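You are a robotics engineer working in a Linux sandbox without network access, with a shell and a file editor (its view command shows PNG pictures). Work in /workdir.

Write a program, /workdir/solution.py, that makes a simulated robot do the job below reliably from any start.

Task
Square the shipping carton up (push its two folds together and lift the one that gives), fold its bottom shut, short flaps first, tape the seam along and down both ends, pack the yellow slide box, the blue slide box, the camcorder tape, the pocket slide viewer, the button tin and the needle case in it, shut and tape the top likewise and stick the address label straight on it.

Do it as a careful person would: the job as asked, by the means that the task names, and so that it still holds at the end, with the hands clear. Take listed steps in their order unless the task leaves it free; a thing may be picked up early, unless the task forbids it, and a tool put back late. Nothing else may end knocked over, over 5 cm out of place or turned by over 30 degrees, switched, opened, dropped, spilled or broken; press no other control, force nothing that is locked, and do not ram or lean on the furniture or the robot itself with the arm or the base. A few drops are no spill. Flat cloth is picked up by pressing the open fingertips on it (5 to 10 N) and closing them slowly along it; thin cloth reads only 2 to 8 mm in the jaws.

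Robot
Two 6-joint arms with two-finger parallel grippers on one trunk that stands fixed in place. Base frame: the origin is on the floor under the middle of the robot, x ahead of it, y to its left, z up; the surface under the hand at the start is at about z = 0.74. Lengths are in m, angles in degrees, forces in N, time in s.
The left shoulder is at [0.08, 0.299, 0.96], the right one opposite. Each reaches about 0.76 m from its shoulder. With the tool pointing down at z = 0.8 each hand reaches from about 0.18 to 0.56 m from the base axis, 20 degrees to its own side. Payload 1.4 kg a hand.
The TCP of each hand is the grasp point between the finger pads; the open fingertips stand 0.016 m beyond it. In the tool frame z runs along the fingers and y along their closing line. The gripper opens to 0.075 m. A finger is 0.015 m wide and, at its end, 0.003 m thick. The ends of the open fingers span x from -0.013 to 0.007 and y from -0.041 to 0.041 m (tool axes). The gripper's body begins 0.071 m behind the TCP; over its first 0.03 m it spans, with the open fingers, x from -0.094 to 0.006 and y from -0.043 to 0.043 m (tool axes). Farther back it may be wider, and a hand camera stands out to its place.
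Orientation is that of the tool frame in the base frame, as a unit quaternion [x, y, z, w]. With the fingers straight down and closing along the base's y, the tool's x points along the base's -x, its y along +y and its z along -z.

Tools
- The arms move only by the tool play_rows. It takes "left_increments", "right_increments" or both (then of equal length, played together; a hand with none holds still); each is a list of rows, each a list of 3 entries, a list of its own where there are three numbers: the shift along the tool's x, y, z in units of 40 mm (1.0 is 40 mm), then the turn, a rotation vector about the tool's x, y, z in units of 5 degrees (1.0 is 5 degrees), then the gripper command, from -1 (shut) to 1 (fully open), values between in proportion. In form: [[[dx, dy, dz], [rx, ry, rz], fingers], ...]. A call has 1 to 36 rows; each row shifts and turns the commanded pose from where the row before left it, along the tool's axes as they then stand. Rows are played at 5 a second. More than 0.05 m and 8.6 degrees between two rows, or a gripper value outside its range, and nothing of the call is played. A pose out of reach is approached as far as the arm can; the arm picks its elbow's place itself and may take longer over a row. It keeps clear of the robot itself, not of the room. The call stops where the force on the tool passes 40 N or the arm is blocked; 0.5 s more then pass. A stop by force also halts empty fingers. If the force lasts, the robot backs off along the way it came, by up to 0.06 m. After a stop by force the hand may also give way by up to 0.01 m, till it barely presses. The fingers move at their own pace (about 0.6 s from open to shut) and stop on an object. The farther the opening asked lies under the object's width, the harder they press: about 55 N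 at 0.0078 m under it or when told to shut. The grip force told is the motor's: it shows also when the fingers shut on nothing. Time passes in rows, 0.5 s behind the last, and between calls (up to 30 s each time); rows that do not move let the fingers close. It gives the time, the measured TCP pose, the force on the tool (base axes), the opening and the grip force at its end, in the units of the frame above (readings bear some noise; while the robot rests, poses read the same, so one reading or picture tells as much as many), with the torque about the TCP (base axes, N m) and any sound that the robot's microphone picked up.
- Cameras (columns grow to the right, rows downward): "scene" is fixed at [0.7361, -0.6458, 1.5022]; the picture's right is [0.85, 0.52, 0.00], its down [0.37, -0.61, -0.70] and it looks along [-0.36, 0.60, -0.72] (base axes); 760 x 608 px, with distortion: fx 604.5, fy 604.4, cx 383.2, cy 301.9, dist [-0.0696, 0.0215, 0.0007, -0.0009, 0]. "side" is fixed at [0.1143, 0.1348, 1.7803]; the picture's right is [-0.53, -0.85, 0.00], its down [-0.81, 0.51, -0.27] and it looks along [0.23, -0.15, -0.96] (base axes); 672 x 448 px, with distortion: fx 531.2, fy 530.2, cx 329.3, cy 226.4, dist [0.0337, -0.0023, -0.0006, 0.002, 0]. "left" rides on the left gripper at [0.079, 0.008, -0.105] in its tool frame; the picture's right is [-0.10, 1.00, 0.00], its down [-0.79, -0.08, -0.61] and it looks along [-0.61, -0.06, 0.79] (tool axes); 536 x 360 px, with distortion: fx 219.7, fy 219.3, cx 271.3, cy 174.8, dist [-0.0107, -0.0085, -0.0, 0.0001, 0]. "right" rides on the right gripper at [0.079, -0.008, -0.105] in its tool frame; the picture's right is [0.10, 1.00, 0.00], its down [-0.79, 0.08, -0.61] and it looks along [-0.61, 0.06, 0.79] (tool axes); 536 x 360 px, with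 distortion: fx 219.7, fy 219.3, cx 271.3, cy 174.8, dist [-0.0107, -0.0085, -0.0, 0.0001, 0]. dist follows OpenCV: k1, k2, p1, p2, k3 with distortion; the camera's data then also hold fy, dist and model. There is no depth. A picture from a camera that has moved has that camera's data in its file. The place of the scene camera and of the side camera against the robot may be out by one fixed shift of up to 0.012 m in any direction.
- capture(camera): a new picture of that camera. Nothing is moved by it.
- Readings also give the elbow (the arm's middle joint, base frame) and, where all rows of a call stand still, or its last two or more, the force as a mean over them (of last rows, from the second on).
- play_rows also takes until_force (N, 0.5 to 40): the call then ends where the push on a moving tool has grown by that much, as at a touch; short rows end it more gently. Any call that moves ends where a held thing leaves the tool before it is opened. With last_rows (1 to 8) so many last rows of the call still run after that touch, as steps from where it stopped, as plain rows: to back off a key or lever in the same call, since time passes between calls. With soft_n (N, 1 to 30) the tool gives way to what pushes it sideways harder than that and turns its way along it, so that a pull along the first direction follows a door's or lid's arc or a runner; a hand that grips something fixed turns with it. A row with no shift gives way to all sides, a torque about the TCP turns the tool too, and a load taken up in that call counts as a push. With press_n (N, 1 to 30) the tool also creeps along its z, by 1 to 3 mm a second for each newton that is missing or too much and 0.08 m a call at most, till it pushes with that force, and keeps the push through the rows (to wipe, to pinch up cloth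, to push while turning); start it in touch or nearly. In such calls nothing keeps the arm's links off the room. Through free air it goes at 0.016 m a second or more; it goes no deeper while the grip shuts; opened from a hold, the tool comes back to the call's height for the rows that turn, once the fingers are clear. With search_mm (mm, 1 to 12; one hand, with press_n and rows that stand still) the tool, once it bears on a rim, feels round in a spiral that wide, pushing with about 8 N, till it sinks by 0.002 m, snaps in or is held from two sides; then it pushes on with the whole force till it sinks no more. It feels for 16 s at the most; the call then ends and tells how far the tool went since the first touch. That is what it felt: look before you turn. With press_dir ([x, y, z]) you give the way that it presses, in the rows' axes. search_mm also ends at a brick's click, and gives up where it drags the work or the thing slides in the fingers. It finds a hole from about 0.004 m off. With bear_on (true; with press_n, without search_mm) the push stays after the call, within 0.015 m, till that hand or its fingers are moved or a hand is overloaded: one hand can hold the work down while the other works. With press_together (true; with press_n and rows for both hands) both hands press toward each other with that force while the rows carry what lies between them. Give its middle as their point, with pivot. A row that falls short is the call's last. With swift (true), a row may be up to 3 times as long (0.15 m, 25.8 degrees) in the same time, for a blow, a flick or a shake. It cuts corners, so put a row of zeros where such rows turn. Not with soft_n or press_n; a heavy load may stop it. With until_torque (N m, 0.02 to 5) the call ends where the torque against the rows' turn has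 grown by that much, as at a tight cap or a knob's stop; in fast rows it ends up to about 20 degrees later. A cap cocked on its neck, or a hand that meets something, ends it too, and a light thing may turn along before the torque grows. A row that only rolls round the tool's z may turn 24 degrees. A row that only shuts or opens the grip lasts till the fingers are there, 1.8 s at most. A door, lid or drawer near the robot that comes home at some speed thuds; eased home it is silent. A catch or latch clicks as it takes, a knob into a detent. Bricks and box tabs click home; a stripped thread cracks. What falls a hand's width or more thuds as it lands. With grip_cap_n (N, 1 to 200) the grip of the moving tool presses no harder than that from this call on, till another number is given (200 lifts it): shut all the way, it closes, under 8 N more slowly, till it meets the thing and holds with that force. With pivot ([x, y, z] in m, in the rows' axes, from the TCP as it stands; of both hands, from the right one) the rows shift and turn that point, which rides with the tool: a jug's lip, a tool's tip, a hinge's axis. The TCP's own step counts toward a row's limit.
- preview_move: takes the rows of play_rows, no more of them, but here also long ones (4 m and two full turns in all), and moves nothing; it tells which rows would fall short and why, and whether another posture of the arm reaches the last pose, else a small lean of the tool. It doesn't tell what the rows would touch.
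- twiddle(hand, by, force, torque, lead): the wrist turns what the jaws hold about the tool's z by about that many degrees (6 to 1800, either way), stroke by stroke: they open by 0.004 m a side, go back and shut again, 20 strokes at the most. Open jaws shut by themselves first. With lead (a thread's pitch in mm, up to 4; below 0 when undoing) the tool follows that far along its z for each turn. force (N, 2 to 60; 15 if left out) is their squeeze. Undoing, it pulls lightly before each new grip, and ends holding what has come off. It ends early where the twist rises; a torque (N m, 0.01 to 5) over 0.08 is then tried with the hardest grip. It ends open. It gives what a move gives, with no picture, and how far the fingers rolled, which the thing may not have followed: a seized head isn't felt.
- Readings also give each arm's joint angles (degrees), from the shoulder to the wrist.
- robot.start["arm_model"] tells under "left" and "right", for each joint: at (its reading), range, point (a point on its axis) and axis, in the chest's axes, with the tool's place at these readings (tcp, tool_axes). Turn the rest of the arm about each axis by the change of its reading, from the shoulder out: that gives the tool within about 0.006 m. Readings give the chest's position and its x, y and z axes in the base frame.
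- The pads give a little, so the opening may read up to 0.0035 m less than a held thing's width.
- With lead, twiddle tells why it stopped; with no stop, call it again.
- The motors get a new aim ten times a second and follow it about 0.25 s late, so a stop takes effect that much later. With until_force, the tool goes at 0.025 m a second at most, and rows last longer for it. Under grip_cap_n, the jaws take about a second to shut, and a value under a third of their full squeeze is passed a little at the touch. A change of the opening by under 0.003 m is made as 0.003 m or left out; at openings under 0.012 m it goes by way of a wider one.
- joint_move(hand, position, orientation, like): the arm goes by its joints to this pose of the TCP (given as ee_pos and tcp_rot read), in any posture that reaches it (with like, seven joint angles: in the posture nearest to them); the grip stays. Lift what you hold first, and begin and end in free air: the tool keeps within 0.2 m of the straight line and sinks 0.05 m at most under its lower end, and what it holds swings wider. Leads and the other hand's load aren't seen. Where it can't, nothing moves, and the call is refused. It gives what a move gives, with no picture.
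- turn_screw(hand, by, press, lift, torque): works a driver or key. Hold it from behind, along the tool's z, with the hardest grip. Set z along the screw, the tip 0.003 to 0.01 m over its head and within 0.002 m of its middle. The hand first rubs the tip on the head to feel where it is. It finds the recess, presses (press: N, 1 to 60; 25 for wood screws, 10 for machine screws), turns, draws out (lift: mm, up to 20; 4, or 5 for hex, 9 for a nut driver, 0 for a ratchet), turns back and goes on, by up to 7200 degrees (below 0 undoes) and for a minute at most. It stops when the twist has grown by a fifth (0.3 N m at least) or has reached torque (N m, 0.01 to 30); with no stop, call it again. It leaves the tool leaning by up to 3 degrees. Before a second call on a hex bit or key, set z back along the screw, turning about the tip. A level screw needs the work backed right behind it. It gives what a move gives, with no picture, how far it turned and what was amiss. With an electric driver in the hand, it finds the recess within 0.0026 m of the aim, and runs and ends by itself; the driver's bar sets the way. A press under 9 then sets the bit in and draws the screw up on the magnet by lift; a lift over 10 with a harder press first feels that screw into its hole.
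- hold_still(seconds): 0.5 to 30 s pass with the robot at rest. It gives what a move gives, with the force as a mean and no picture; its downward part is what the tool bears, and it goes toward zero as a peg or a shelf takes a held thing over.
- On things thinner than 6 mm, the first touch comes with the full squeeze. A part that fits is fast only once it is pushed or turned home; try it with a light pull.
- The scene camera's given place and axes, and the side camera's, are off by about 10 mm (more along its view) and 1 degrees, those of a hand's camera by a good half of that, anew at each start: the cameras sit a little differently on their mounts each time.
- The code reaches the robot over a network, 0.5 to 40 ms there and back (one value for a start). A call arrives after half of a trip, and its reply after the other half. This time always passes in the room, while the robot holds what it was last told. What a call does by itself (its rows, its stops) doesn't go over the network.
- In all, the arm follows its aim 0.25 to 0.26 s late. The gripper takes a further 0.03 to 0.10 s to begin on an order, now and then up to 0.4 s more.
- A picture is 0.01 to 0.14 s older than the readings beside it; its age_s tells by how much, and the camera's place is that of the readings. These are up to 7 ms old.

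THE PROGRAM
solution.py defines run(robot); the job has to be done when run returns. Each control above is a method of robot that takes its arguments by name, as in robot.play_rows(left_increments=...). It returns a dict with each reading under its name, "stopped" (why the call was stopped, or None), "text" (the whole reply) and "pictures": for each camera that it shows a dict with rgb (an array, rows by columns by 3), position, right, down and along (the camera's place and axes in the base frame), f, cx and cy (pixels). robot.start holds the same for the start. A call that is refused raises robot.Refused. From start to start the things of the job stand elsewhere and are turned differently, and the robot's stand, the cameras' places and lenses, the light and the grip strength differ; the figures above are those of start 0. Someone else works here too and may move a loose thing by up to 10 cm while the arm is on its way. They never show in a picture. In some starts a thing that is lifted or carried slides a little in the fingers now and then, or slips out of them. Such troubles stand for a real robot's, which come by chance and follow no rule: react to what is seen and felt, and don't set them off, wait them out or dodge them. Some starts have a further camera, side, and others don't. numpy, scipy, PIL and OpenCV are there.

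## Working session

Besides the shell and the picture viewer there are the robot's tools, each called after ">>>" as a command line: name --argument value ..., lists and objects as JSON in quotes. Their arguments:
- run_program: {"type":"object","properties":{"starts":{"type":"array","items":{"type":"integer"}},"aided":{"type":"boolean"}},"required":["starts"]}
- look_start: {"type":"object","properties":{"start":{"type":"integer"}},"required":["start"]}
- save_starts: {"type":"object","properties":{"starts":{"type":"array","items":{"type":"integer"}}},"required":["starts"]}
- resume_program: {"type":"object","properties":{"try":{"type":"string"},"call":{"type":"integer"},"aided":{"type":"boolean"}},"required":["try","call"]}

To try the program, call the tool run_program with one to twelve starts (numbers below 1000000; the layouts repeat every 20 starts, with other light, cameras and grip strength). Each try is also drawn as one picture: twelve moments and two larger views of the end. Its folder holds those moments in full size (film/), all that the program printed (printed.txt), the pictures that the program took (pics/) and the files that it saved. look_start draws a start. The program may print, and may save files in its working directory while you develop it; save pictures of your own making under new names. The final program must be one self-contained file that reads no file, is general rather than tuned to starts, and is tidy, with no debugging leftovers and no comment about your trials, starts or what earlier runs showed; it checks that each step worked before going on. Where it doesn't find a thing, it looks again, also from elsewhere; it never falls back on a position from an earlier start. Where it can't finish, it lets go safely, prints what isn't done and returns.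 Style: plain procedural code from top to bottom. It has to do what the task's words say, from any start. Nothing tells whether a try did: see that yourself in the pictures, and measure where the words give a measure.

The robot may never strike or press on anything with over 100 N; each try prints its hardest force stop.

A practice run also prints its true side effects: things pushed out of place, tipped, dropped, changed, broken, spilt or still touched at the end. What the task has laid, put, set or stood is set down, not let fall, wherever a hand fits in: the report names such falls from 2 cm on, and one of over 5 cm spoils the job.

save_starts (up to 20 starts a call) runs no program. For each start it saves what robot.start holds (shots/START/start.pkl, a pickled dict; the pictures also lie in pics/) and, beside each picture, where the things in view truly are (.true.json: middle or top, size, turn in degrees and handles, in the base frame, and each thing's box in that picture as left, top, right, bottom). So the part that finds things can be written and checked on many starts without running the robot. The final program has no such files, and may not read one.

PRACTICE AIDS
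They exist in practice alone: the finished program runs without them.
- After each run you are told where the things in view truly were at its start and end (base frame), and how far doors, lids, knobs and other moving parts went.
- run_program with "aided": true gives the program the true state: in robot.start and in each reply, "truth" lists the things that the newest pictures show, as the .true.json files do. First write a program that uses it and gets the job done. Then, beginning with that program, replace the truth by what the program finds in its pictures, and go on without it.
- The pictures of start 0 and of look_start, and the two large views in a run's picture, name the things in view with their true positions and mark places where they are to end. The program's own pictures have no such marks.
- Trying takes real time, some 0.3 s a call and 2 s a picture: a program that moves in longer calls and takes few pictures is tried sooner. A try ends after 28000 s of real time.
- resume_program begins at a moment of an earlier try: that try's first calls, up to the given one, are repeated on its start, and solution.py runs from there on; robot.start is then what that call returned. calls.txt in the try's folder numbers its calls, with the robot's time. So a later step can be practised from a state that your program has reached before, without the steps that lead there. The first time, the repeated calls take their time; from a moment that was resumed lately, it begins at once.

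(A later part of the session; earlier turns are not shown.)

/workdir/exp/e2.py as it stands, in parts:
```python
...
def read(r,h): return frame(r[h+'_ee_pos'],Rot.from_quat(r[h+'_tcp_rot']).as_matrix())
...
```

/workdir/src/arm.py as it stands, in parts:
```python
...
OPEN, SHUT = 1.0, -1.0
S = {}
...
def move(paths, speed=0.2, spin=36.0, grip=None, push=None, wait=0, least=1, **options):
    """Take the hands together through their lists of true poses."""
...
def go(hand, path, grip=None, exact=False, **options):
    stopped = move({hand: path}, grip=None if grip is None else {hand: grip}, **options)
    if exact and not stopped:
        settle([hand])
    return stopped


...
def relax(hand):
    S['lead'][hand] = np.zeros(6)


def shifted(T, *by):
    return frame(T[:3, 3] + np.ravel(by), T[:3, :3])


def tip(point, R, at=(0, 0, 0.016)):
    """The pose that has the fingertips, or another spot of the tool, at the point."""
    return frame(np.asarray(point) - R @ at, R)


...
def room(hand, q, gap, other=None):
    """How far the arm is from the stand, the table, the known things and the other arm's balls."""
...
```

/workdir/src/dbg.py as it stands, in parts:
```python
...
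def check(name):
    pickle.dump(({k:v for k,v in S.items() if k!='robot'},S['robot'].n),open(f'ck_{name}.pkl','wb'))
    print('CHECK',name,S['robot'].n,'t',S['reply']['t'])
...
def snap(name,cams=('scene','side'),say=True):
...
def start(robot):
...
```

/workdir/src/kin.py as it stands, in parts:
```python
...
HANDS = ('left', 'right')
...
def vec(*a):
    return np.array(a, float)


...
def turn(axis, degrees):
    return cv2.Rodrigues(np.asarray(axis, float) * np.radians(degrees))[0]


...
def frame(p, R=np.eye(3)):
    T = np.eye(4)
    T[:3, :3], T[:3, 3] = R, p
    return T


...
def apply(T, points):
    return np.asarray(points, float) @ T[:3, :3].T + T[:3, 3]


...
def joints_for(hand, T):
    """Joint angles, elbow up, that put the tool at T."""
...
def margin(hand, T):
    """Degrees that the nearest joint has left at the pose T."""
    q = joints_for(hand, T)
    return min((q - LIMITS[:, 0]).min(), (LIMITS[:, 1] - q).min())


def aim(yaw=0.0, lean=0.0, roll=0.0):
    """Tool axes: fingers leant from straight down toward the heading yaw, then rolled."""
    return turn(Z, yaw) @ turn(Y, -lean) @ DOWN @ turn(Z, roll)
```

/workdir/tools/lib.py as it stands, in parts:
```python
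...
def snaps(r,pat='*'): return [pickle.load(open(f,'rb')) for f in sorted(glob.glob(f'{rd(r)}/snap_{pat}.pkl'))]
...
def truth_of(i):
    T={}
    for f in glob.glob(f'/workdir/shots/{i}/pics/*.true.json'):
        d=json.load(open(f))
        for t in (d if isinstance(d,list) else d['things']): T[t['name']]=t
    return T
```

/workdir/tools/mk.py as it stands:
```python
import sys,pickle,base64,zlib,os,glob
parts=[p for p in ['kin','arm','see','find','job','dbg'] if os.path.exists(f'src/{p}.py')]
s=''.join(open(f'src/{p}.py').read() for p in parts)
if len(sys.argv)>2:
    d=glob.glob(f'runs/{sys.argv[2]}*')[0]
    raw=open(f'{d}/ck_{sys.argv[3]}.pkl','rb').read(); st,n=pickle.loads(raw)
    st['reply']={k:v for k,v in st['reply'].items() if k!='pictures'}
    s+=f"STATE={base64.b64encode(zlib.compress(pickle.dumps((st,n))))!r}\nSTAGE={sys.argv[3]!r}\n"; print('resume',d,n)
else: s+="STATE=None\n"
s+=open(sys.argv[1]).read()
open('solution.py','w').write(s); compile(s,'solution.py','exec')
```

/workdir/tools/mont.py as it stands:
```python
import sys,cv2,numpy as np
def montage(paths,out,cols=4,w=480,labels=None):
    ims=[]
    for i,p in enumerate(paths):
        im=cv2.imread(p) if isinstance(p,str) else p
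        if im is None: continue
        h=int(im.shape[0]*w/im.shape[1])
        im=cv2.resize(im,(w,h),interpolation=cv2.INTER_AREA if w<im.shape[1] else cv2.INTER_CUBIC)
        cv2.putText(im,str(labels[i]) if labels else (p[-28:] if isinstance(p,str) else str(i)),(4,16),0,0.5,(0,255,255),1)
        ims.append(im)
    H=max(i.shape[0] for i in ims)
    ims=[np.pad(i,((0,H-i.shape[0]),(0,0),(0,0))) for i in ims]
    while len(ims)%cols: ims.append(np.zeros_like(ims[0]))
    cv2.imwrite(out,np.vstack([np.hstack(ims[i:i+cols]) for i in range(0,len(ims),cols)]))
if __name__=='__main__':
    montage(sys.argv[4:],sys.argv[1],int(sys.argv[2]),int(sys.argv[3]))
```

```bash
cd /workdir && for f in 9 10 12 14; do echo "--- e$f"; cat exp/e$f.py; done; cat tools/lib.py tools/body.py tools/sv.py; ls runs
```

```text
--- e9
ROLLER=vec(0.142,-0.037,0)
def gun_at(p,head,b):
    R=turn(Z,head)@turn(Y,b)@turn(X,90)
    return frame(p-R@ROLLER,R)
def gs(name,cams=('scene','side')):
    T=snap(name,cams); g=T.get('red tape gun',{}); G=pose('right')@inverse(S['H'])
    print('   gun',g.get('centre'),g.get('yaw'),g.get('tilt'),'exp',G[:3,3],'roller',apply(G,ROLLER),'F',force('right',apply(inverse(S['H']),ROLLER)),S['reply']['right_ft_force'],S['reply']['right_wrist_torque'],'w',width('right'),[n for n in T if 'tape' in n and n not in('red tape gun','camcorder tape')])
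def run(robot):
    st=start(robot)
    cx,cy,_=S['truth0']['shipping carton']['centre']
    head=-90; u=turn(Z,head)@X; p=vec(0.40,cy-0.15,0.773); R='right'
    def load(w): S['load'][R]=(vec(0,0,w),apply(inverse(S['H']),[0.02,0,0]))
    if st=='cal':
        anchor(R)
        G=frame([0.354,-0.315,0.778],turn(Z,5)); H=S['H']=frame([-0.045,-0.017,-0.002],aim(0,0))
        swing({R:shifted(G@H,0,0,0.07)},grip={R:opening(0.05)})
        go(R,G@H,speed=0.06,exact=True); gs('at',[R,'scene'])
        fingers(R,SHUT); print(S['reply']['right_grasp_force']); gs('grip',['scene'])
        relax(R); go(R,shifted(G@H,0,0,0.12),speed=0.06); gs('lift',['scene',R]); print(force(R,apply(inverse(H),[0.03,0,0]))); tell(R)
        load(5)
        G=frame([0.33,-0.12,0.790],turn(Z,110))
        go(R,[shifted(G@H,0,0,0.08),G@H],speed=0.08); load(0); go(R,shifted(G@H,0,0,-0.003)); fingers(R,opening(0.05)); go(R,shifted(G@H,0,0,0.08))
        g=snap('parked')['red tape gun']; print(g); G=frame(g['centre'],turn(Z,g['yaw']))
        H=S['H']=frame([-0.04,-0.017,-0.002],aim(0,10,180))
        swing({R:shifted(G@H,0,0,0.08)}); go(R,G@H,speed=0.06,exact=True); fingers(R,SHUT); gs('grip',[R,'scene'])
        relax(R); load(5); go(R,shifted(G@H,0,0,0.14),speed=0.06)
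        swing({R:gun_at(p+0.05*Z,head,70)@H},speed=0.12,spin=25); settle([R]); gs('over',[R,'scene']); tell(R)
        check('over')
    H=S['H']
    go(R,gun_at(p,head,70)@H,speed=0.04); gs('touch')
    move({R:S['goal'][R]},push={R:[0,0,-6]},least=3); gs('press')
    for d in (0.02,0.05,0.1):
        go(R,gun_at(p-u*d,head,70)@H,speed=0.04,push={R:[0,0,-6]}); gs('roll',[R,'scene'])
    check('rolled')
    go(R,gun_at(p-u*0.13+Z*0.02,head,70)@H,speed=0.04); gs('up',[R,'scene'])
    go(R,gun_at(p-u*0.15,head,100)@H,speed=0.04); gs('up',[R,'scene'])
    for b in (120,135,145):
        go(R,gun_at(p-u*0.18,head,b)@H,speed=0.06,push={R:[0,0,-4]}); gs('b%d'%b,[R,'scene'])
    go(R,gun_at(p-u*0.21,head,145)@H,speed=0.04,push={R:[0,0,-4]}); gs('pull',[R,'scene'])
    go(R,gun_at(p-u*0.21+Z*0.05,head,130)@H,speed=0.04); gs('off',[R,'scene','side'])
--- e10
def run(robot):
    start(robot)
    cx,cy,_=S['truth0']['shipping carton']['centre']
    S['contact']={'left':vec(0.006,0.003,0.016),'right':vec(0,-0.0375,0.016)}; R='right'
    RL=turn(X,-25)@aim(0,-8)
    xr=cx+0.112; yl=cy-0.015
    def L(x,z): return tip([x,yl,z],RL,S['contact']['left'])
    def P(y,z,l): return tip([xr,y,z],turn(X,l)@aim(0,0),S['contact'][R])
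    swing({'left':L(cx+0.135,0.79),'right':P(cy-0.263,0.82,11)},grip={'left':SHUT})
    move({'left':L(cx+0.130,0.761),'right':P(cy-0.263,0.756,11)},speed=0.08); settle(HANDS,0.001)
    move({'left':L(cx+0.116,0.7585),R:P(cy-0.259,0.753,17)},speed=0.02); settle(['left'],0.001)
    move({'left':L(cx+0.115,0.7535)},speed=0.02,push={'left':[-1,0,-16]},least=5); tf(*HANDS)
    snap('c',['left','right','scene'])
    check('pin')
    for a in (2,6,12,20,30,40,50,60):
        c,s=np.cos(np.radians(a)),np.sin(np.radians(a))
        move({R:P(cy-0.107-0.147*c,0.746+0.147*s,min(28,15+a)),'left':S['goal']['left']},speed=0.04,push={R:[0,5 if a<3 else 7,0],'left':[-1,-5,-16]},least=4); snap('lift%d'%a,['scene']); tf(*HANDS)
    check('open')
    for a in (55,50,40,30,20):
        c,s=np.cos(np.radians(a)),np.sin(np.radians(a))
        move({R:P(cy-0.110-0.15*c,0.744+0.15*s,28)},speed=0.04,least=4); snap('back%d'%a,['scene']); tf(R)
    check('back')
--- e12
def run(robot):
    start(robot)
    cx,cy=0.308,0.042; R='right'; Lh='left'
    move({Lh:S['goal'][Lh]},least=3)
    move({Lh:[shifted(S['goal'][Lh],0.015,0,0.004),shifted(S['goal'][Lh],0.01,0.05,0.08)]},speed=0.1); relax(Lh); relax(R)
    RL=turn(X,-45)@aim(0,0)
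    def L(y,z): return tip([cx-0.004,y,z],RL,S['contact']['left'])
    def P(y,z,l=25): return tip([cx+0.004,y,z],turn(X,l)@aim(0,0),S['contact'][R])
    def arc(a,out=0):
        c,s=np.cos(np.radians(a)),np.sin(np.radians(a))
        return P(cy-0.107-0.14*c-out,0.744+0.14*s)
    move({Lh:[L(cy+0.12,0.82),L(cy+0.117,0.755)],R:[P(cy-0.26,0.83),P(cy-0.26,0.785)]},speed=0.08); settle([Lh])
    snap('at',['scene']); check('at')
    for seq,wait in (((18,30,45,60,75,90),0),((45,60,75,90),8),((50,70,90,105),0),((60,80,100,120),0)):
        for a in seq:
            F=10 if a<35 else 4
            move({R:arc(a),Lh:L(cy+0.11,0.753)},speed=0.06,push={R:[0,F,-F*a/150],Lh:[0,-F,-2]},least=3)
        snap('push%d'%a,['scene']); tf(*HANDS)
        if wait: S['reply']=S['robot'].hold_still(seconds=wait)
        check('p%d'%a)
        move({R:[arc(b,0.004) for b in np.linspace(a,a-50,6)],Lh:L(cy+0.112,0.753)},speed=0.05); snap('rel',['scene']); tf(R)
    check('back')
--- e14
LIE=np.array([-Y,Z,-X]).T
def run(robot):
    start(robot)
    S['contact']={h:vec(0,0,0.016) for h in HANDS}; L='left'; R='right'
    for h in HANDS: relax(h)
    move({L:shifted(S['goal'][L],0,0.02,0.2),R:shifted(S['goal'][R],0,-0.15,0.06)},speed=0.15)
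    C=frame([0.303,-0.006,0.901-0.075],turn(Z,-3.5)@LIE); H=frame([0.04,0.075,0.103],aim(0,40,0))
    E=apply(C,[0,-0.077,-0.123]); ax=-C[:3,0]
    def tipped(a): return frame(E,turn(ax,a))@frame(-E)@C
    T=C@H; T=frame(T[:3,3],turn(ax,33)@T[:3,:3])
    S['solids']['carton']=(frame([0.304,0.01,0.826]),(0.127,0.13,0.078)); t=time.time()
    travel(L,shifted(T,-0.035,0.02,0.015),grip=opening(0.06)); print(time.time()-t,room(L,joints_for(L,S['goal'][L]),0.06)); snap('pre',['scene'])
    go(L,[T],speed=0.05); snap('at',['left','scene'])
    go(L,tipped(33)@H,grip=opening(0.008),speed=0.08); fingers(L,SHUT); snap('grip',['left','scene']); tf(L)
    F=frame([0.37,-0.03,0.872],turn(Z,-55))
    go(L,[shifted(tipped(60),-0.06,0,0.01)@H,shifted(F,0,0,0.025)@H],speed=0.1,spin=30); settle([L]); T=snap('air'); parts(T)
    go(L,F@H,speed=0.03); fingers(L,opening(0.03)); go(L,F@H@frame([0,0,-0.08])); T=snap('free',['left','scene','side']); parts(T)
    check('stood')
import sys,pickle,glob,os,json
sys.path.insert(0,'/workdir/tools')
from mont import montage
for _p in ['kin','arm','see','find','job']:
    if os.path.exists(f'/workdir/src/{_p}.py'): exec(compile(open(f'/workdir/src/{_p}.py').read(),_p+'.py','exec'))
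np.set_printoptions(precision=3,suppress=True,linewidth=200)
def rd(r): return glob.glob(f'/workdir/runs/{r}*')[0]
def snaps(r,pat='*'): return [pickle.load(open(f,'rb')) for f in sorted(glob.glob(f'{rd(r)}/snap_{pat}.pkl'))]
def plan(p,x0,x1,y0,y1,z,step,tick=0.02,T=np.eye(4)):
    im=sample(p,apply(T,grid(x0,x1,y0,y1,z,step)))[...,::-1].copy()
    for x in np.arange(np.ceil(x0/tick)*tick,x1,tick):
        cv2.putText(im,'%d'%round(x*1000),(0,int((x1-x)/step)+4),0,0.4,(255,0,0),1)
        for y in np.arange(np.ceil(y0/tick)*tick,y1,tick):
            cv2.circle(im,(int(round((y1-y)/step)),int(round((x1-x)/step))),1,(255,255,0),-1)
    for y in np.arange(np.ceil(y0/tick)*tick,y1,tick): cv2.putText(im,'%d'%round(y*1000),(int((y1-y)/step)-12,10),0,0.4,(255,0,0),1)
    return im
def survey_of(r):
    st,n=pickle.load(open(rd(r)+'/ck_cal.pkl','rb')); S.update(st)
    pics,_=pickle.load(open(rd(r)+'/survey.pkl','rb'))
    for p in pics: p['T']=S['fixed'][p['name']] if p['name'] in S['fixed'] else forward(p['name'],p['q']+S['offset'][p['name']])@S['mount'][p['name']]
    return pics
def tri(obs):
    H=np.zeros((3,3)); g=np.zeros(3)
    for p,uv in obs:
        r=p['T'][:3,:3]@bearings(p,uv)[0]; A=np.eye(3)-np.outer(r,r); H+=A; g+=A@p['T'][:3,3]
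    return np.linalg.solve(H,g)
def cloud(pics):
    F=[features(p,S['free'].get(p['name'],np.full(p['rgb'].shape[:2],255,np.uint8))) for p in pics]; out=[]
    for i in range(len(pics)):
        for j in range(i):
            A,B=pics[i]['T'],pics[j]['T']; a,b=matches(F[i],F[j],A,B)
            if len(a)==0: continue
            ra,rb=a@A[:3,:3].T,b@B[:3,:3].T; d=B[:3,3]-A[:3,3]; c=(ra*rb).sum(1)
            s=(ra@d-c*(rb@d))/(1-c*c); t=(c*(ra@d)-rb@d)/(1-c*c); P=A[:3,3]+ra*s[:,None]; Q=B[:3,3]+rb*t[:,None]
            k=(c<0.96)&(np.linalg.norm(P-Q,axis=1)<0.002); out.append(np.c_[(P+Q)[k]/2,np.tile([i,j],(k.sum(),1))])
    return np.vstack(out)
def truth_of(i):
    T={}
    for f in glob.glob(f'/workdir/shots/{i}/pics/*.true.json'):
        d=json.load(open(f))
        for t in (d if isinstance(d,list) else d['things']): T[t['name']]=t
    return T
def hull(w):
    y=w/2
    return np.array([[0.005,y+.003,.016],[-.007,y+.003,.016],[0.005,-y-.003,.016],[-.007,-y-.003,.016],
      [.006,y+.026,-.062],[.006,-y-.026,-.062],[-.066,y+.026,-.062],[-.066,-y-.026,-.062]]
      +[[x,s*.045,z] for x in (.006,-.094) for s in (1,-1) for z in (-.071,-.101)])
def balls(h,T,w=0.0):
    q=joints_for(h,T); _,P,A=chain(h,q); out=[]
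    for a,b,r in ((P[1],P[2],.036),(P[2],P[3],.038),(P[3],P[4],.04),(P[4],P[4]+.06*T[:3,2],.034)):
        out+=[(*p,r) for p in np.linspace(a,b,int(np.linalg.norm(b-a)/.03)+2)]
    H=hull(w); loc=[(*p,.002) for p in H]+[(*(H[i]*t+H[j]*(1-t)),.002) for i,j in ((0,4),(2,5),(1,6),(3,7)) for t in (.25,.5,.75)]
    loc+=[(x,y,-.086,.018) for x in (-.01,-.044,-.078) for y in (-.028,0,.028)]+[(.079,.008*SIDE[h],-.108,.02),(.045,0,-.115,.008),(.015,0,-.125,.008)]
    loc+=[(-.012,s*(w/2+.005),-.02,.012) for s in (1,-1)]+[(-.025,s*(w/2+.005),-.045,.02) for s in (1,-1)]
    loc=np.array(loc); return np.vstack([out,np.c_[apply(T,loc[:,:3]),loc[:,3]]])
def boxdist(B,lo,hi,T=np.eye(4)):
    p=apply(inverse(T),B[:,:3]); d=np.maximum(lo-p,p-hi); return (np.linalg.norm(np.maximum(d,0),axis=1)+np.minimum(d.max(1),0)-B[:,3]).min()
def clear(h,T,w=0.0):
    B=balls(h,T,w)[8:]
    return min(boxdist(B,vec(-.2,-.42,.7),vec(.165,.42,.845)),(np.linalg.norm(B[:,:2],axis=1)-B[:,3]).min()-.035)
def apart(TL,TR,wl=0.0,wr=0.0,extra=None):
    A,B=balls('left',TL,wl),balls('right',TR,wr)
    if extra is not None: B=np.vstack([B,extra])
    return (np.linalg.norm(A[:,None,:3]-B[:,:3],axis=2)-A[:,None,3]-B[:,3]).min()
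# sv.py run pattern [cols width] [cx cy cz r]: montage of snaps, cropped about a point
exec(open('/workdir/tools/lib.py').read())
r,pat=sys.argv[1:3]; cols=int(sys.argv[3]); w=int(sys.argv[4]); ims=[];labs=[]
fs=sorted(sum([glob.glob(f'{rd(r)}/snap_{q}.png') for q in pat.split(',')],[]))
for f in fs:
    base,cam=f[:-4].rsplit('_',1); p=[q for q in pickle.load(open(base+'.pkl','rb'))[0] if q['name']==cam][0]
    im=p['rgb'][...,::-1].copy()
    if cam in HANDS: im=cv2.resize(cv2.rotate(im,cv2.ROTATE_180)[:,28:508],(w,w*3//4),interpolation=cv2.INTER_CUBIC)
    elif len(sys.argv)>5:
        c=np.array(sys.argv[5:8],float); u=project(p,c); k=w/(2*float(sys.argv[8])*p['f']/np.linalg.norm(c-p['T'][:3,3]))
        im=cv2.warpAffine(im,np.array([[k,0,w/2-k*u[0]],[0,k,w*3/8-k*u[1]]]),(w,w*3//4),flags=cv2.INTER_CUBIC)
    ims.append((255*(im/255.)**0.8).astype(np.uint8)); labs.append(os.path.basename(base)[5:])
montage(ims,'/workdir/v/m.png',cols,w,labs)
002_start0
003_start0
003_start1
003_start5
004_start1
005_start14
006_start14
007_start14
008_start14
009_start14
010_start14
011_start14
012_start14
013_start14
014_start14
015_start14
016_start14
017_start14
018_start14
019_start14
020_start14
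021_start14
022_start14
023_start14
024_start14
025_start14
026_start14
027_start14
028_start14
```

View /workdir/start0/pics/000_scene.png

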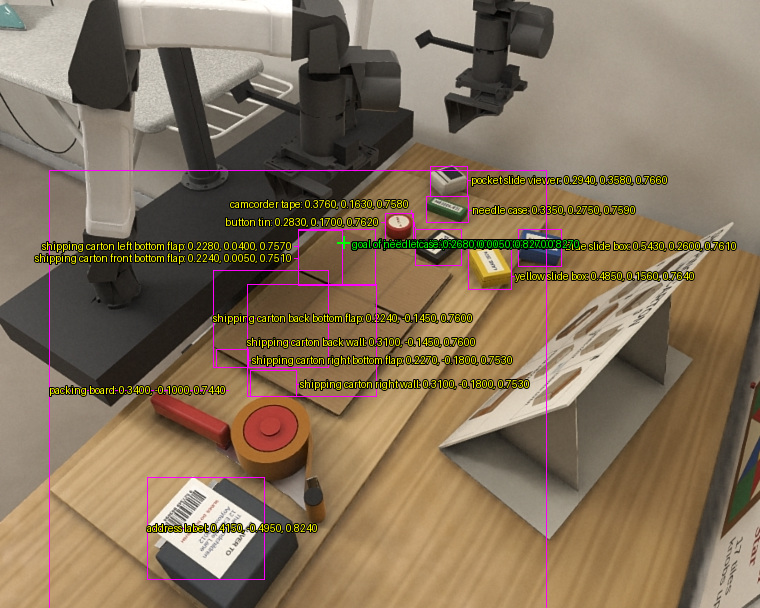

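```bash
cd /workdir && python3 tools/sv.py 028 '*' 3 420 0.3 0.0 0.85 0.3 && cat runs/028*/printed.txt | head -30; python3 - <<'E'
exec(open('/workdir/tools/lib.py').read())
s=snaps('024')[-1]
for n,t in s[1].items():
    if 'carton' in n: print(n,{k:v for k,v in t.items() if k not in('name','box')})
E
```

```text
4.582056522369385 -0.013735357538051603
0 pre [0.283, 0.051, 0.752] -90.0 2 bbf=3 bw=116 rbf=0 rw=63 lbf=0 fbf=1 btf=-1
1 at [0.298, 0.059, 0.751] -89.0 0 bbf=2 bw=131 rbf=0 rw=48 fbf=1 btf=-1 lbf=0
2 grip [0.298, 0.059, 0.751] -89.0 0 bw=131 btf=-1 bbf=1 rw=48 rtf=0 rbf=0
      l [ 0.33  -0.055  0.993] e[3 2 0] f[-3.1  2.8  1.6]
3 air [0.298, 0.059, 0.751] -89.0 0 btf=-1 bw=131 rw=48 rtf=0 rbf=0 bbf=1
      btf[0.386, -0.039, 0.868] bw[0.299, -0.041, 0.867] rw[0.3, -0.103, 0.808] rtf[0.383, -0.101, 0.808] rbf[0.218, -0.104, 0.808] bbf[0.213, -0.042, 0.866]
4 free [0.298, 0.059, 0.751] -89.0 0 btf=-1 bw=131 rw=48 rtf=0 rbf=0 bbf=1
      btf[0.386, -0.039, 0.868] bw[0.299, -0.041, 0.867] rw[0.3, -0.103, 0.808] rtf[0.383, -0.101, 0.808] rbf[0.218, -0.104, 0.808] bbf[0.213, -0.042, 0.866]
CHECK stood 146 t 171.9
shipping carton {'centre': [0.305, 0.025, 0.751], 'size': [0.22, 0.096, 0.004], 'yaw': -93.0, 'tilt': 0, 'foot_top_z': [0.749, 0.752]}
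shipping carton inside {'top': [0.263, 0.028, 0.827], 'size': [0.208, 0.138], 'yaw': -93.0}
shipping carton left wall {'centre': [0.311, 0.121, 0.826], 'moves': 'turns', 'axis': [-1.0, 0.06, 0.0], 'pivot': [0.309, 0.104, 0.899], 'now': 77.9, 'shut_open': [90.0, 0.0]}
shipping carton right wall {'centre': [0.297, -0.102, 0.826], 'moves': 'turns', 'axis': [-1.0, 0.06, 0.0], 'pivot': [0.298, -0.085, 0.752], 'now': 77.9, 'shut_open': [90.0, 0.0]}
shipping carton back wall {'centre': [0.303, -0.006, 0.901], 'moves': 'turns', 'axis': [-1.0, 0.06, 0.0], 'pivot': [0.297, -0.116, 0.899], 'now': 102.1, 'shut_open': [90.0, 0.0]}
shipping carton right top flap {'centre': [0.38, -0.106, 0.826], 'handles': [[0.409, -0.108, 0.826]], 'moves': 'turns', 'axis': [-0.01, -0.21, 0.98], 'pivot': [0.342, -0.105, 0.825], 'now': 0.7, 'shut_open': [90.0, 0.0]}
shipping carton left bottom flap {'centre': [0.228, 0.126, 0.826], 'handles': [[0.198, 0.123, 0.85]], 'moves': 'turns', 'axis': [-0.01, -0.21, 0.98], 'pivot': [0.266, 0.124, 0.826], 'now': 0.0, 'shut_open': [90.0, 0.0]}
shipping carton left top flap {'centre': [0.393, 0.115, 0.826], 'handles': [[0.422, 0.113, 0.826]], 'moves': 'turns', 'axis': [0.01, 0.21, -0.98], 'pivot': [0.355, 0.119, 0.826], 'now': 1.4, 'shut_open': [90.0, 0.0]}
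shipping carton back top flap {'centre': [0.389, -0.011, 0.902], 'handles': [[0.419, -0.013, 0.903]], 'moves': 'turns', 'axis': [0.06, 1.0, 0.0], 'pivot': [0.351, -0.009, 0.901], 'now': -1.1, 'shut_open': [90.0, 0.0]}
```

View /workdir/v/m.png

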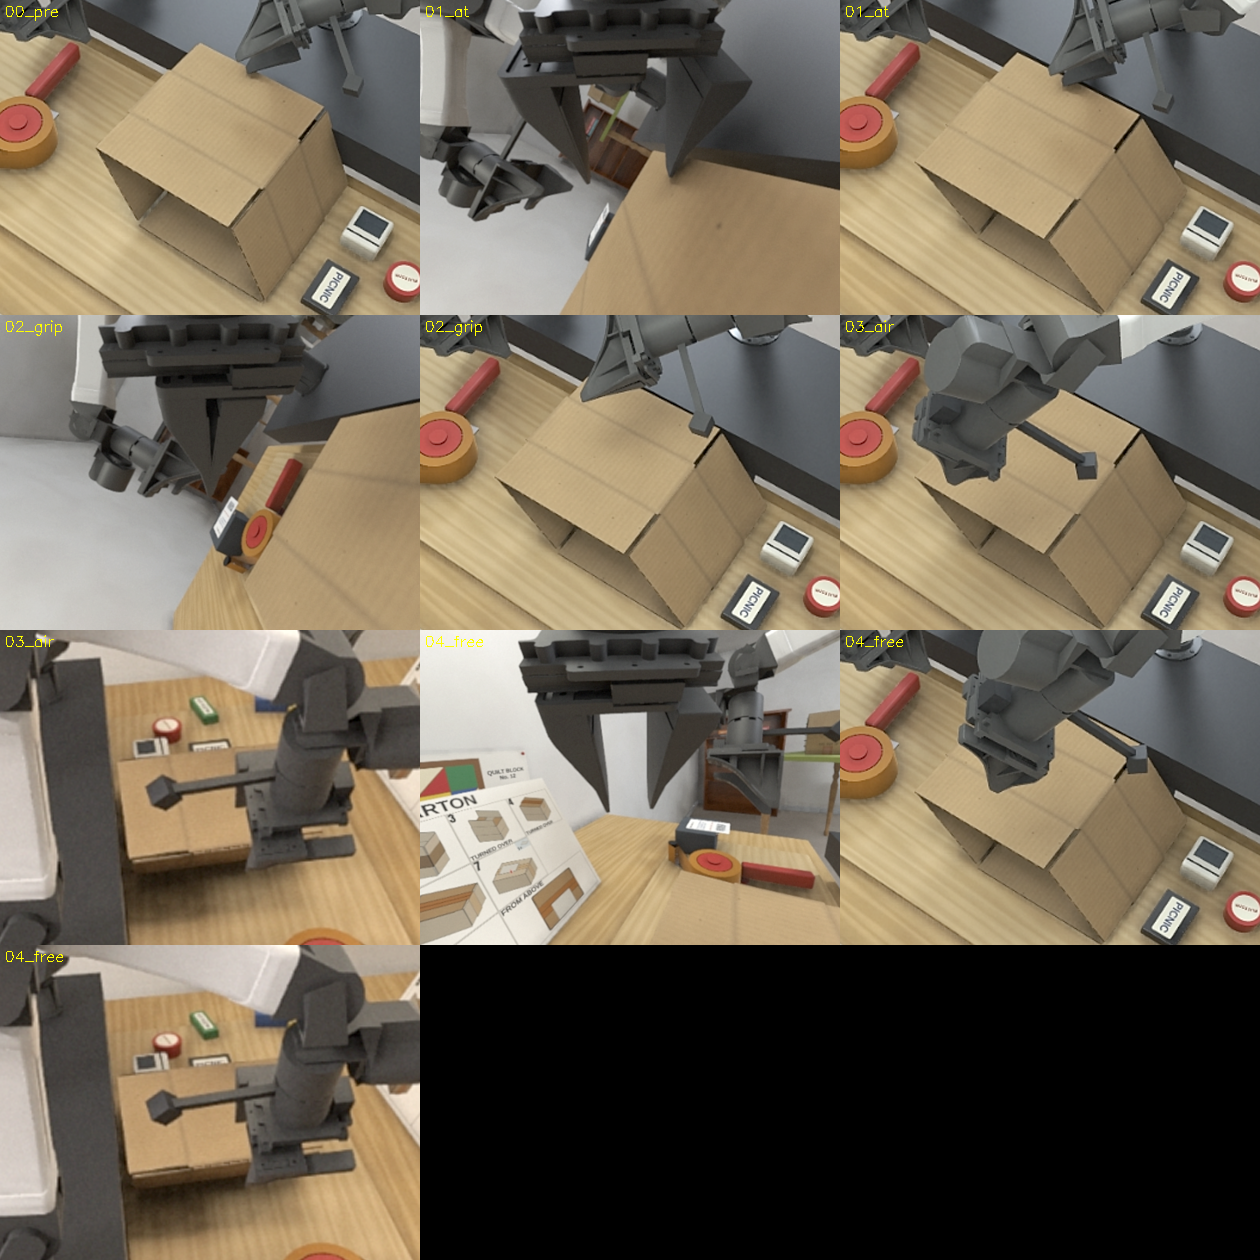

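```bash
cd /workdir && python3 - <<'E'
exec(open('/workdir/tools/lib.py').read())
S.update(solids={},carried={})
LIE=np.array([-Y,Z,-X]).T
for cxx,cyy in ((0.303,-0.006),(0.35,-0.006),(0.35,-0.08),(0.38,-0.05)):
  for gx,ln,pt in ((0.04,40,33),(0.0,40,25),(-0.04,50,20),(-0.07,55,15),(-0.07,65,10)):
    C=frame([cxx,cyy,0.826],turn(Z,-3.5)@LIE); H=frame([gx,0.075,0.103],aim(0,ln,0))
    E=apply(C,[0,-0.077,-0.123]); ax=-C[:3,0]
    def tipped(a): return frame(E,turn(ax,a))@frame(-E)@C
    T=C@H; T=frame(T[:3,3],turn(ax,pt)@T[:3,:3])
    S['solids']={'top':(C@frame([0,0.075,0]),(0.11,0.002,0.123)),'l':(C@frame([-0.12,0,0]),(0.012,0.075,0.12))}
    F=frame([0.37,-0.03,0.872],turn(Z,-55))
    out=[]
    for P in (shifted(T,-0.065,0.0,0.0),shifted(T,-0.05,0.03,0.0),T@frame([0,0,-0.06]),shifted(T,-0.02,0,0),T):
        out.append('%d/%d'%(margin('left',P),1000*room('left',joints_for('left',P),0.06)))
    print(cxx,cyy,gx,ln,pt,out,joints_for('left',T).round(),[int(margin('left',P)) for P in (tipped(pt)@H,tipped(60)@H,F@H)])
E
```

```text
0.303 -0.006 0.04 40 33 ['26/-36', '18/-19', '18/-6', '23/-21', '23/-2'] [-87.   5.  62. -36.  35.  49.] [42, 58, 51]
0.303 -0.006 0.0 40 25 ['15/-36', '8/-20', '7/-6', '12/7', '11/2'] [-89.   4.  73. -52.  40.  57.] [24, 58, 54]
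0.303 -0.006 -0.04 50 20 ['-2/8', '-10/14', '-12/20', '-5/14', '-5/13'] [-84.  11.  90. -86.  28.  68.] [6, 53, 62]
0.303 -0.006 -0.07 55 15 ['-41/9', '-53/-63', '-71/-95', '-69/-2', '-65/9'] [ -78.   63.   99. -153.   18.   75.] [-6, 44, 50]
0.303 -0.006 -0.07 65 10 ['-157/-31', '-118/-101', '-104/-104', '-116/-23', '-104/-29'] [ -64.  101.   96. -193.   -5.   81.] [-30, 32, 40]
0.35 -0.006 0.04 40 33 ['23/-19', '16/9', '17/22', '23/11', '24/2'] [-77.   6.  61. -39.  26.  54.] [46, 51, 51]
0.35 -0.006 0.0 40 25 ['12/8', '5/19', '4/23', '11/15', '12/2'] [-77.   6.  73. -57.  29.  62.] [28, 54, 54]
0.35 -0.006 -0.04 50 20 ['-5/14', '-11/14', '-13/20', '-4/18', '-2/13'] [-67.  13.  88. -87.  12.  72.] [11, 51, 62]
0.35 -0.006 -0.07 55 15 ['-69/2', '-101/-101', '-69/-98', '-50/19', '-38/12'] [ -57.   40.   95. -127.   -2.   78.] [0, 42, 50]
0.35 -0.006 -0.07 65 10 ['-115/-19', '-130/-72', '-128/-43', '-80/12', '-63/2'] [ -45.   63.   93. -152.  -24.   83.] [-12, 30, 40]
0.35 -0.08 0.04 40 33 ['41/-20', '33/-5', '33/7', '41/11', '41/2'] [-80.  19.  43. -34.  28.  53.] [56, 29, 51]
0.35 -0.08 0.0 40 25 ['29/-28', '21/-13', '20/0', '28/15', '29/2'] [-80.  17.  56. -51.  32.  61.] [42, 42, 54]
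0.35 -0.08 -0.04 50 20 ['11/4', '4/14', '1/20', '11/18', '11/13'] [-74.  18.  72. -76.  19.  70.] [23, 57, 62]
0.35 -0.08 -0.07 55 15 ['-10/9', '-21/9', '-21/12', '-10/19', '-8/12'] [-69.  26.  80. -97.   9.  76.] [11, 49, 50]
0.35 -0.08 -0.07 65 10 ['-35/4', '-52/5', '-60/3', '-30/12', '-26/2'] [ -61.   38.   81. -115.   -8.   81.] [-3, 38, 40]
0.38 -0.05 0.04 40 33 ['33/9', '26/15', '26/22', '34/11', '35/2'] [-74.  15.  49. -38.  23.  56.] [53, 27, 51]
0.38 -0.05 0.0 40 25 ['21/1', '14/19', '14/23', '22/15', '23/2'] [-73.  14.  61. -55.  25.  64.] [39, 39, 54]
0.38 -0.05 -0.04 50 20 ['5/14', '0/18', '-3/20', '7/18', '8/13'] [-65.  17.  76. -79.   9.  72.] [21, 53, 62]
0.38 -0.05 -0.07 55 15 ['-20/11', '-35/19', '-32/12', '-15/20', '-12/12'] [ -57.   26.   83. -101.   -3.   78.] [10, 45, 50]
0.38 -0.05 -0.07 65 10 ['-48/12', '-66/12', '-62/3', '-34/17', '-29/2'] [ -48.   39.   83. -117.  -21.   83.] [-3, 34, 40]
```

```bash
cd /workdir && python3 - <<'E'
exec(open('/workdir/tools/lib.py').read())
S.update(solids={},carried={})
LIE=np.array([-Y,Z,-X]).T
res=[]
import itertools
for gx,ln,pt in itertools.product((0,0.02,0.04,0.06,0.08),(40,45,50,55,60),(20,26,33)):
    C=frame([0.303,-0.006,0.826],turn(Z,-3.5)@LIE); H=frame([gx,0.075,0.105],aim(0,ln,0))
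    E=apply(C,[0,-0.077,-0.123]); ax=-C[:3,0]
    T=C@H; T=frame(T[:3,3],turn(ax,pt)@T[:3,:3])
    S['solids']={'top':(C@frame([0,0.075,0]),(0.11,0.002,0.123)),'l':(C@frame([-0.12,0,0]),(0.012,0.075,0.12))}
    Ps=[shifted(T,*(s*vec(-0.045,0.02,0.0))) for s in (1,.75,.5,.25,0)]
    m=min(margin('left',P) for P in Ps); r=min(1000*room('left',joints_for('left',P),0.07) for P in Ps)
    res.append((min(m,r),gx,ln,pt,m,r,apply(Ps[0],[0,0.035,0.016]),apply(Ps[0],[0,-0.035,0.016])))
for r in sorted(res,key=lambda r:-r[0])[:6]: print(r)
E
```

```text
(np.float64(-8.649694485997495), 0, 50, 33, np.float64(3.5192251970167376), np.float64(-8.649694485997495), array([0.18 , 0.006, 0.925]), array([0.142, 0.009, 0.866]))
(np.float64(-10.288467835486674), 0, 50, 26, np.float64(1.4501281409181956), np.float64(-10.288467835486674), array([0.177, 0.007, 0.928]), array([0.146, 0.009, 0.865]))
(np.float64(-10.589050152792701), 0, 50, 20, np.float64(0.2428109756623087), np.float64(-10.589050152792701), array([0.174, 0.007, 0.93 ]), array([0.15 , 0.008, 0.865]))
(np.float64(-13.242220568013588), 0, 55, 20, np.float64(-3.087641893020958), np.float64(-13.242220568013588), array([0.173, 0.006, 0.931]), array([0.149, 0.008, 0.865]))
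(np.float64(-13.6661105498283), 0.02, 50, 33, np.float64(7.574251633938729), np.float64(-13.6661105498283), array([ 0.179, -0.013,  0.925]), array([ 0.141, -0.011,  0.866]))
(np.float64(-13.67289338176105), 0, 55, 26, np.float64(-2.246439946441228), np.float64(-13.67289338176105), array([0.176, 0.006, 0.928]), array([0.145, 0.008, 0.866]))
```

```bash
cd /workdir && cat > exp/e15.py <<'E'
LIE=np.array([-Y,Z,-X]).T
def run(robot):
    st=start(robot); L='left'; R='right'
    S.setdefault('solids',{}); S.setdefault('carried',{})
    if st=='p120':
        cx,cy=0.308,0.042
        RL=turn(X,-45)@aim(0,0)
        def LL(y,z): return tip([cx-0.004,y,z],RL,S['contact']['left'])
        def P(y,z,l=25): return tip([cx+0.004,y,z],turn(X,l)@aim(0,0),S['contact'][R])
        def arc(a,out=0):
            c,s=np.cos(np.radians(a)),np.sin(np.radians(a))
            return P(cy-0.107-0.14*c-out,0.744+0.14*s)
        move({R:[arc(b,0.004) for b in np.linspace(120,70,6)],L:LL(cy+0.112,0.753)},speed=0.05); snap('rel',['scene'])
        for h in HANDS: relax(h)
        move({L:shifted(S['goal'][L],0,0.02,0.2),R:shifted(S['goal'][R],0,-0.1,0.06)},speed=0.15)
        RR=turn(Z,45)@aim(0,25,0)
        go(R,[tip([0.25,-0.2,0.9],RR),tip([0.25,-0.2,0.8],RR)],grip=SHUT)
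        T=snap('x'); parts(T); check('free')
E
python3 tools/mk.py exp/e15.py 024 p120; cat runs/024*/printed.txt
```

```text
resume runs/024_start14 123
0 at [0.308, 0.041, 0.751] -88.0 0 rw=15 lw=15 bw=164 rbf=0 ltf=0 rtf=0 lbf=0
CHECK at 94 t 104.0
1 push90 [0.311, 0.044, 0.769] -89.0 9 rw=67 lw=67 bw=112 ltf=0 rbf=0 rtf=0 bbf=0
      l [0.304 0.164 0.748] e[ 0 12 -5] f[ -0.1 -11.9  -7.1] r [ 0.311 -0.089  0.897] e[ -1 -24  13] f[ -0.7  11.1 -16.6]
CHECK p90 101 t 110.8
2 rel [0.307, 0.037, 0.753] -90.0 1 rw=38 bw=141 lw=38 rbf=0 rtf=0 ltf=0 bbf=0
      r [ 0.309 -0.177  0.829] e[-3 -1 -5] f[ 0.1 -0.1  1.1]
3 push90 [0.313, 0.035, 0.77] -90.0 10 lw=77 rw=77 bw=102 ltf=0 lbf=0 rbf=0 rtf=0
      l [0.302 0.156 0.748] e[-2  4 -5] f[-0.2 -6.5 -3.4] r [ 0.314 -0.079  0.901] e[  2 -14  17] f[ -0.5  10.1 -16.6]
CHECK p90 109 t 127.8
4 rel [0.309, 0.033, 0.751] -90.0 0 rw=43 bw=136 lw=43 rbf=0 rtf=0 lbf=0 ltf=0
      r [ 0.31  -0.177  0.831] e[-2 -1 -3] f[-0.1  0.3 -1.2]
5 push105 [0.308, 0.024, 0.754] -92.0 2 lw=116 bw=63 rw=116 lbf=0 ltf=2 rtf=0 btf=-1
      l [0.301 0.151 0.749] e[-3 -1 -4] f[-0.2 -4.  -1.9] r [ 0.313 -0.03   0.874] e[ 1 -1 -6] f[-0.2  3.7 -2.4]
CHECK p105 116 t 137.1
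6 rel [0.307, 0.029, 0.751] -92.0 0 rw=57 bw=122 lw=57 rtf=0 btf=-1 lbf=0 ltf=1
      r [ 0.31  -0.15   0.855] e[-2 -1 -4] f[ 0.3 -0.4  2.9]
7 push120 [0.307, 0.009, 0.76] -93.0 5 lw=135 bw=45 rw=135 lbf=0 ltf=3 btf=-1 rtf=0
      l [0.303 0.154 0.748] e[-1  2 -5] f[-0.6 -5.8 -3.5] r [ 0.311 -0.015  0.856] e[ -1 -20  -9] f[-0.4  6.9 -4.1]
CHECK p120 123 t 146.9
8 rel [0.305, 0.025, 0.751] -93.0 0 lw=77 rw=77 bw=102 rtf=0 lbf=0 ltf=1 btf=-1
      r [ 0.31  -0.118  0.872] e[-2 -1 -4] f[ 0.  -0.7  2.7]
CHECK back 125 t 150.8
```

```bash
cd /workdir && cat > tools/lay.py <<'E'
exec(open('/workdir/tools/lib.py').read())
ims=[]
for i in range(20):
    T=truth_of(i); im=np.full((230,500,3),255,np.uint8)
    def P(x,y): return (int((0.62-y)*380),int((0.7-x)*380))
    c=T['shipping carton']; cx,cy,_=c['centre']
    print(i,c['centre'],c['size'],c['yaw'],'gun',np.round(np.array(T['red tape gun']['centre'])-[cx,cy,0],3),T['red tape gun']['yaw'])
    def box(c,sz,yaw,col):
        Rz=turn(Z,yaw); cv2.polylines(im,[np.array([P(*(Rz@[a*sz[0]/2,b*sz[1]/2,0]+c)[:2]) for a,b in((1,1),(1,-1),(-1,-1),(-1,1))])],True,col,1)
    box([cx,cy-0.075,0],(0.246,0.37),0,(0,100,200)); box([0.08,0,0],(0.16,0.84),0,(0,0,0))
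    for n,t in T.items():
        if 'carton' in n or 'size' not in t: continue
        box(t.get('centre',t.get('top')),t['size'],t.get('yaw',0),(0,0,255) if 'gun' in n else (200,0,0))
    ims.append(im)
montage(ims,'/workdir/v/m.png',4,400,[str(i) for i in range(20)])
E
python3 tools/lay.py
```

```text
Traceback (most recent call last):
  File "/workdir/tools/lay.py", line 7, in <module>
    print(i,c['centre'],c['size'],c['yaw'],'gun',np.round(np.array(T['red tape gun']['centre'])-[cx,cy,0],3),T['red tape gun']['yaw'])
                                                                   ~^^^^^^^^^^^^^^^^
KeyError: 'red tape gun'
```

View /workdir/v/m.png

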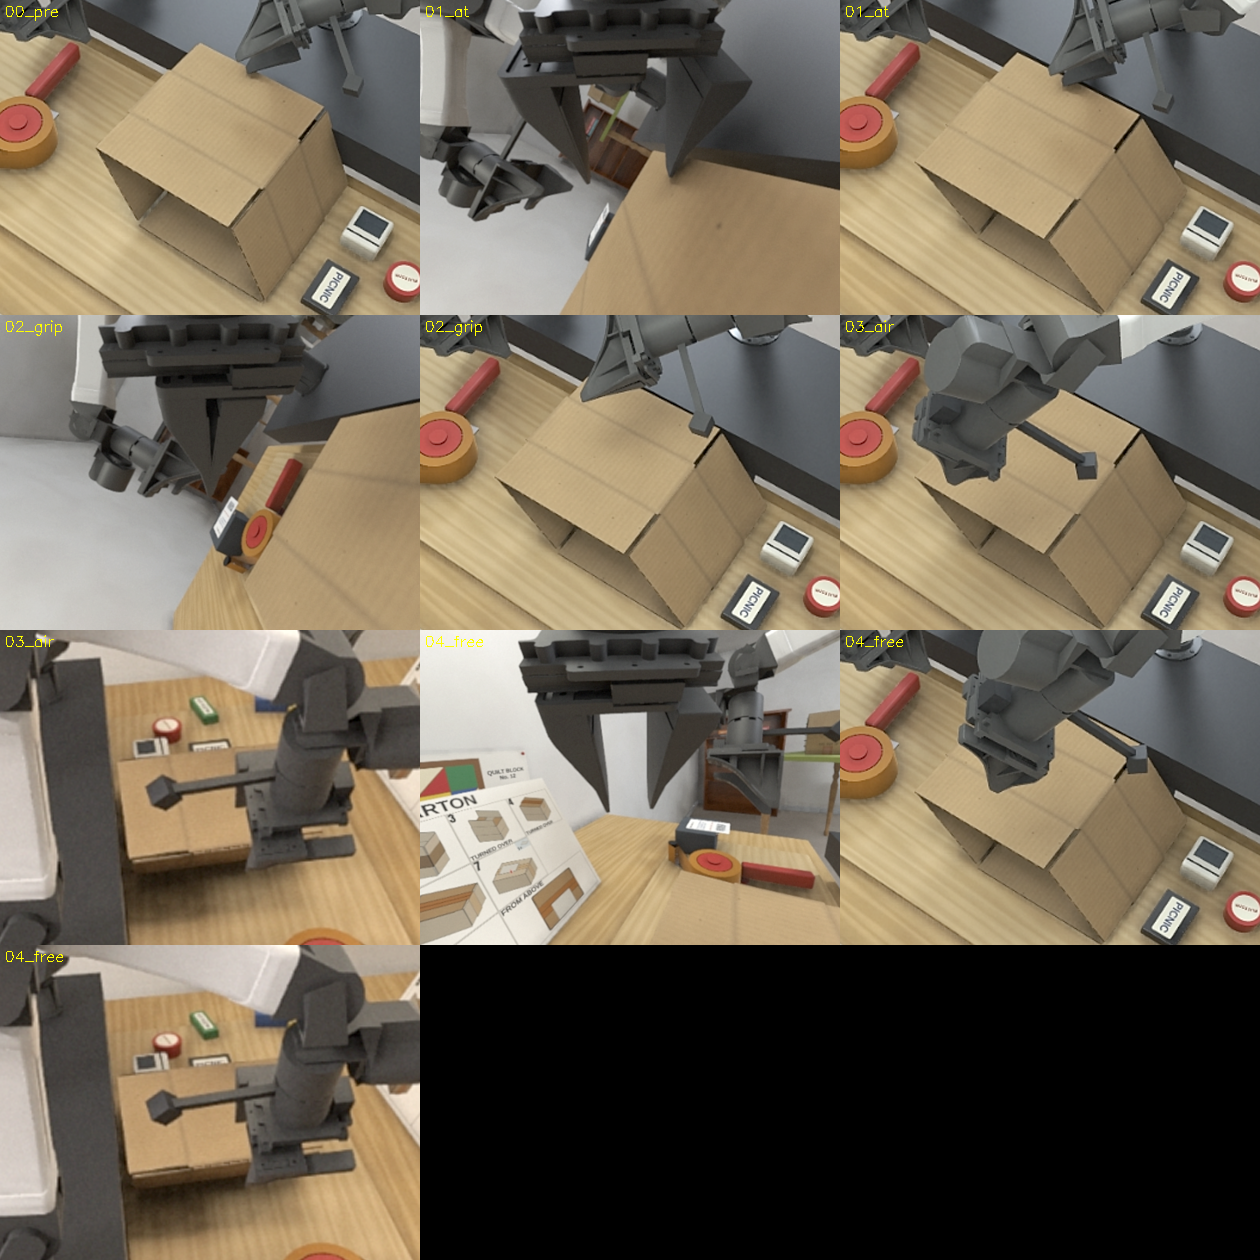

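```bash
cd /workdir && sed -i "s/    print(i,c.*/    print(i,c['centre'],c['size'],c['yaw'],[(n,np.round(np.array(t['centre'])-[cx,cy,0],3),t.get('yaw')) for n,t in T.items() if 'gun' in n])/" tools/lay.py && python3 tools/lay.py
```

```text
0 [0.31, 0.005, 0.751] [0.22, 0.096, 0.004] -90.0 []
1 [0.305, 0.116, 0.751] [0.22, 0.096, 0.004] -90.0 []
2 [0.31, 0.105, 0.751] [0.22, 0.096, 0.004] -90.0 []
3 [0.309, 0.099, 0.751] [0.22, 0.096, 0.004] -89.0 []
4 [0.31, 0.155, 0.751] [0.22, 0.096, 0.004] -90.0 []
5 [0.319, 0.183, 0.751] [0.22, 0.096, 0.004] -91.0 []
6 [0.308, 0.104, 0.751] [0.22, 0.096, 0.004] -90.0 []
7 [0.311, 0.124, 0.751] [0.22, 0.096, 0.004] -89.0 []
8 [0.314, -0.102, 0.751] [0.22, 0.096, 0.004] -91.0 []
9 [0.31, 0.06, 0.751] [0.22, 0.096, 0.004] -91.0 []
10 [0.308, 0.083, 0.751] [0.22, 0.096, 0.004] -89.0 []
11 [0.313, 0.074, 0.751] [0.22, 0.096, 0.004] -90.0 []
12 [0.309, 0.173, 0.751] [0.22, 0.096, 0.004] -91.0 []
13 [0.306, 0.021, 0.751] [0.22, 0.096, 0.004] -89.0 []
14 [0.313, 0.042, 0.751] [0.22, 0.096, 0.004] -90.0 []
15 [0.31, 0.005, 0.751] [0.22, 0.096, 0.004] -90.0 []
16 [0.315, 0.114, 0.751] [0.22, 0.096, 0.004] -90.0 []
17 [0.306, 0.115, 0.751] [0.22, 0.096, 0.004] -89.0 []
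18 [0.315, 0.006, 0.751] [0.22, 0.096, 0.004] -90.0 []
19 [0.31, 0.005, 0.751] [0.22, 0.096, 0.004] -90.0 []
```

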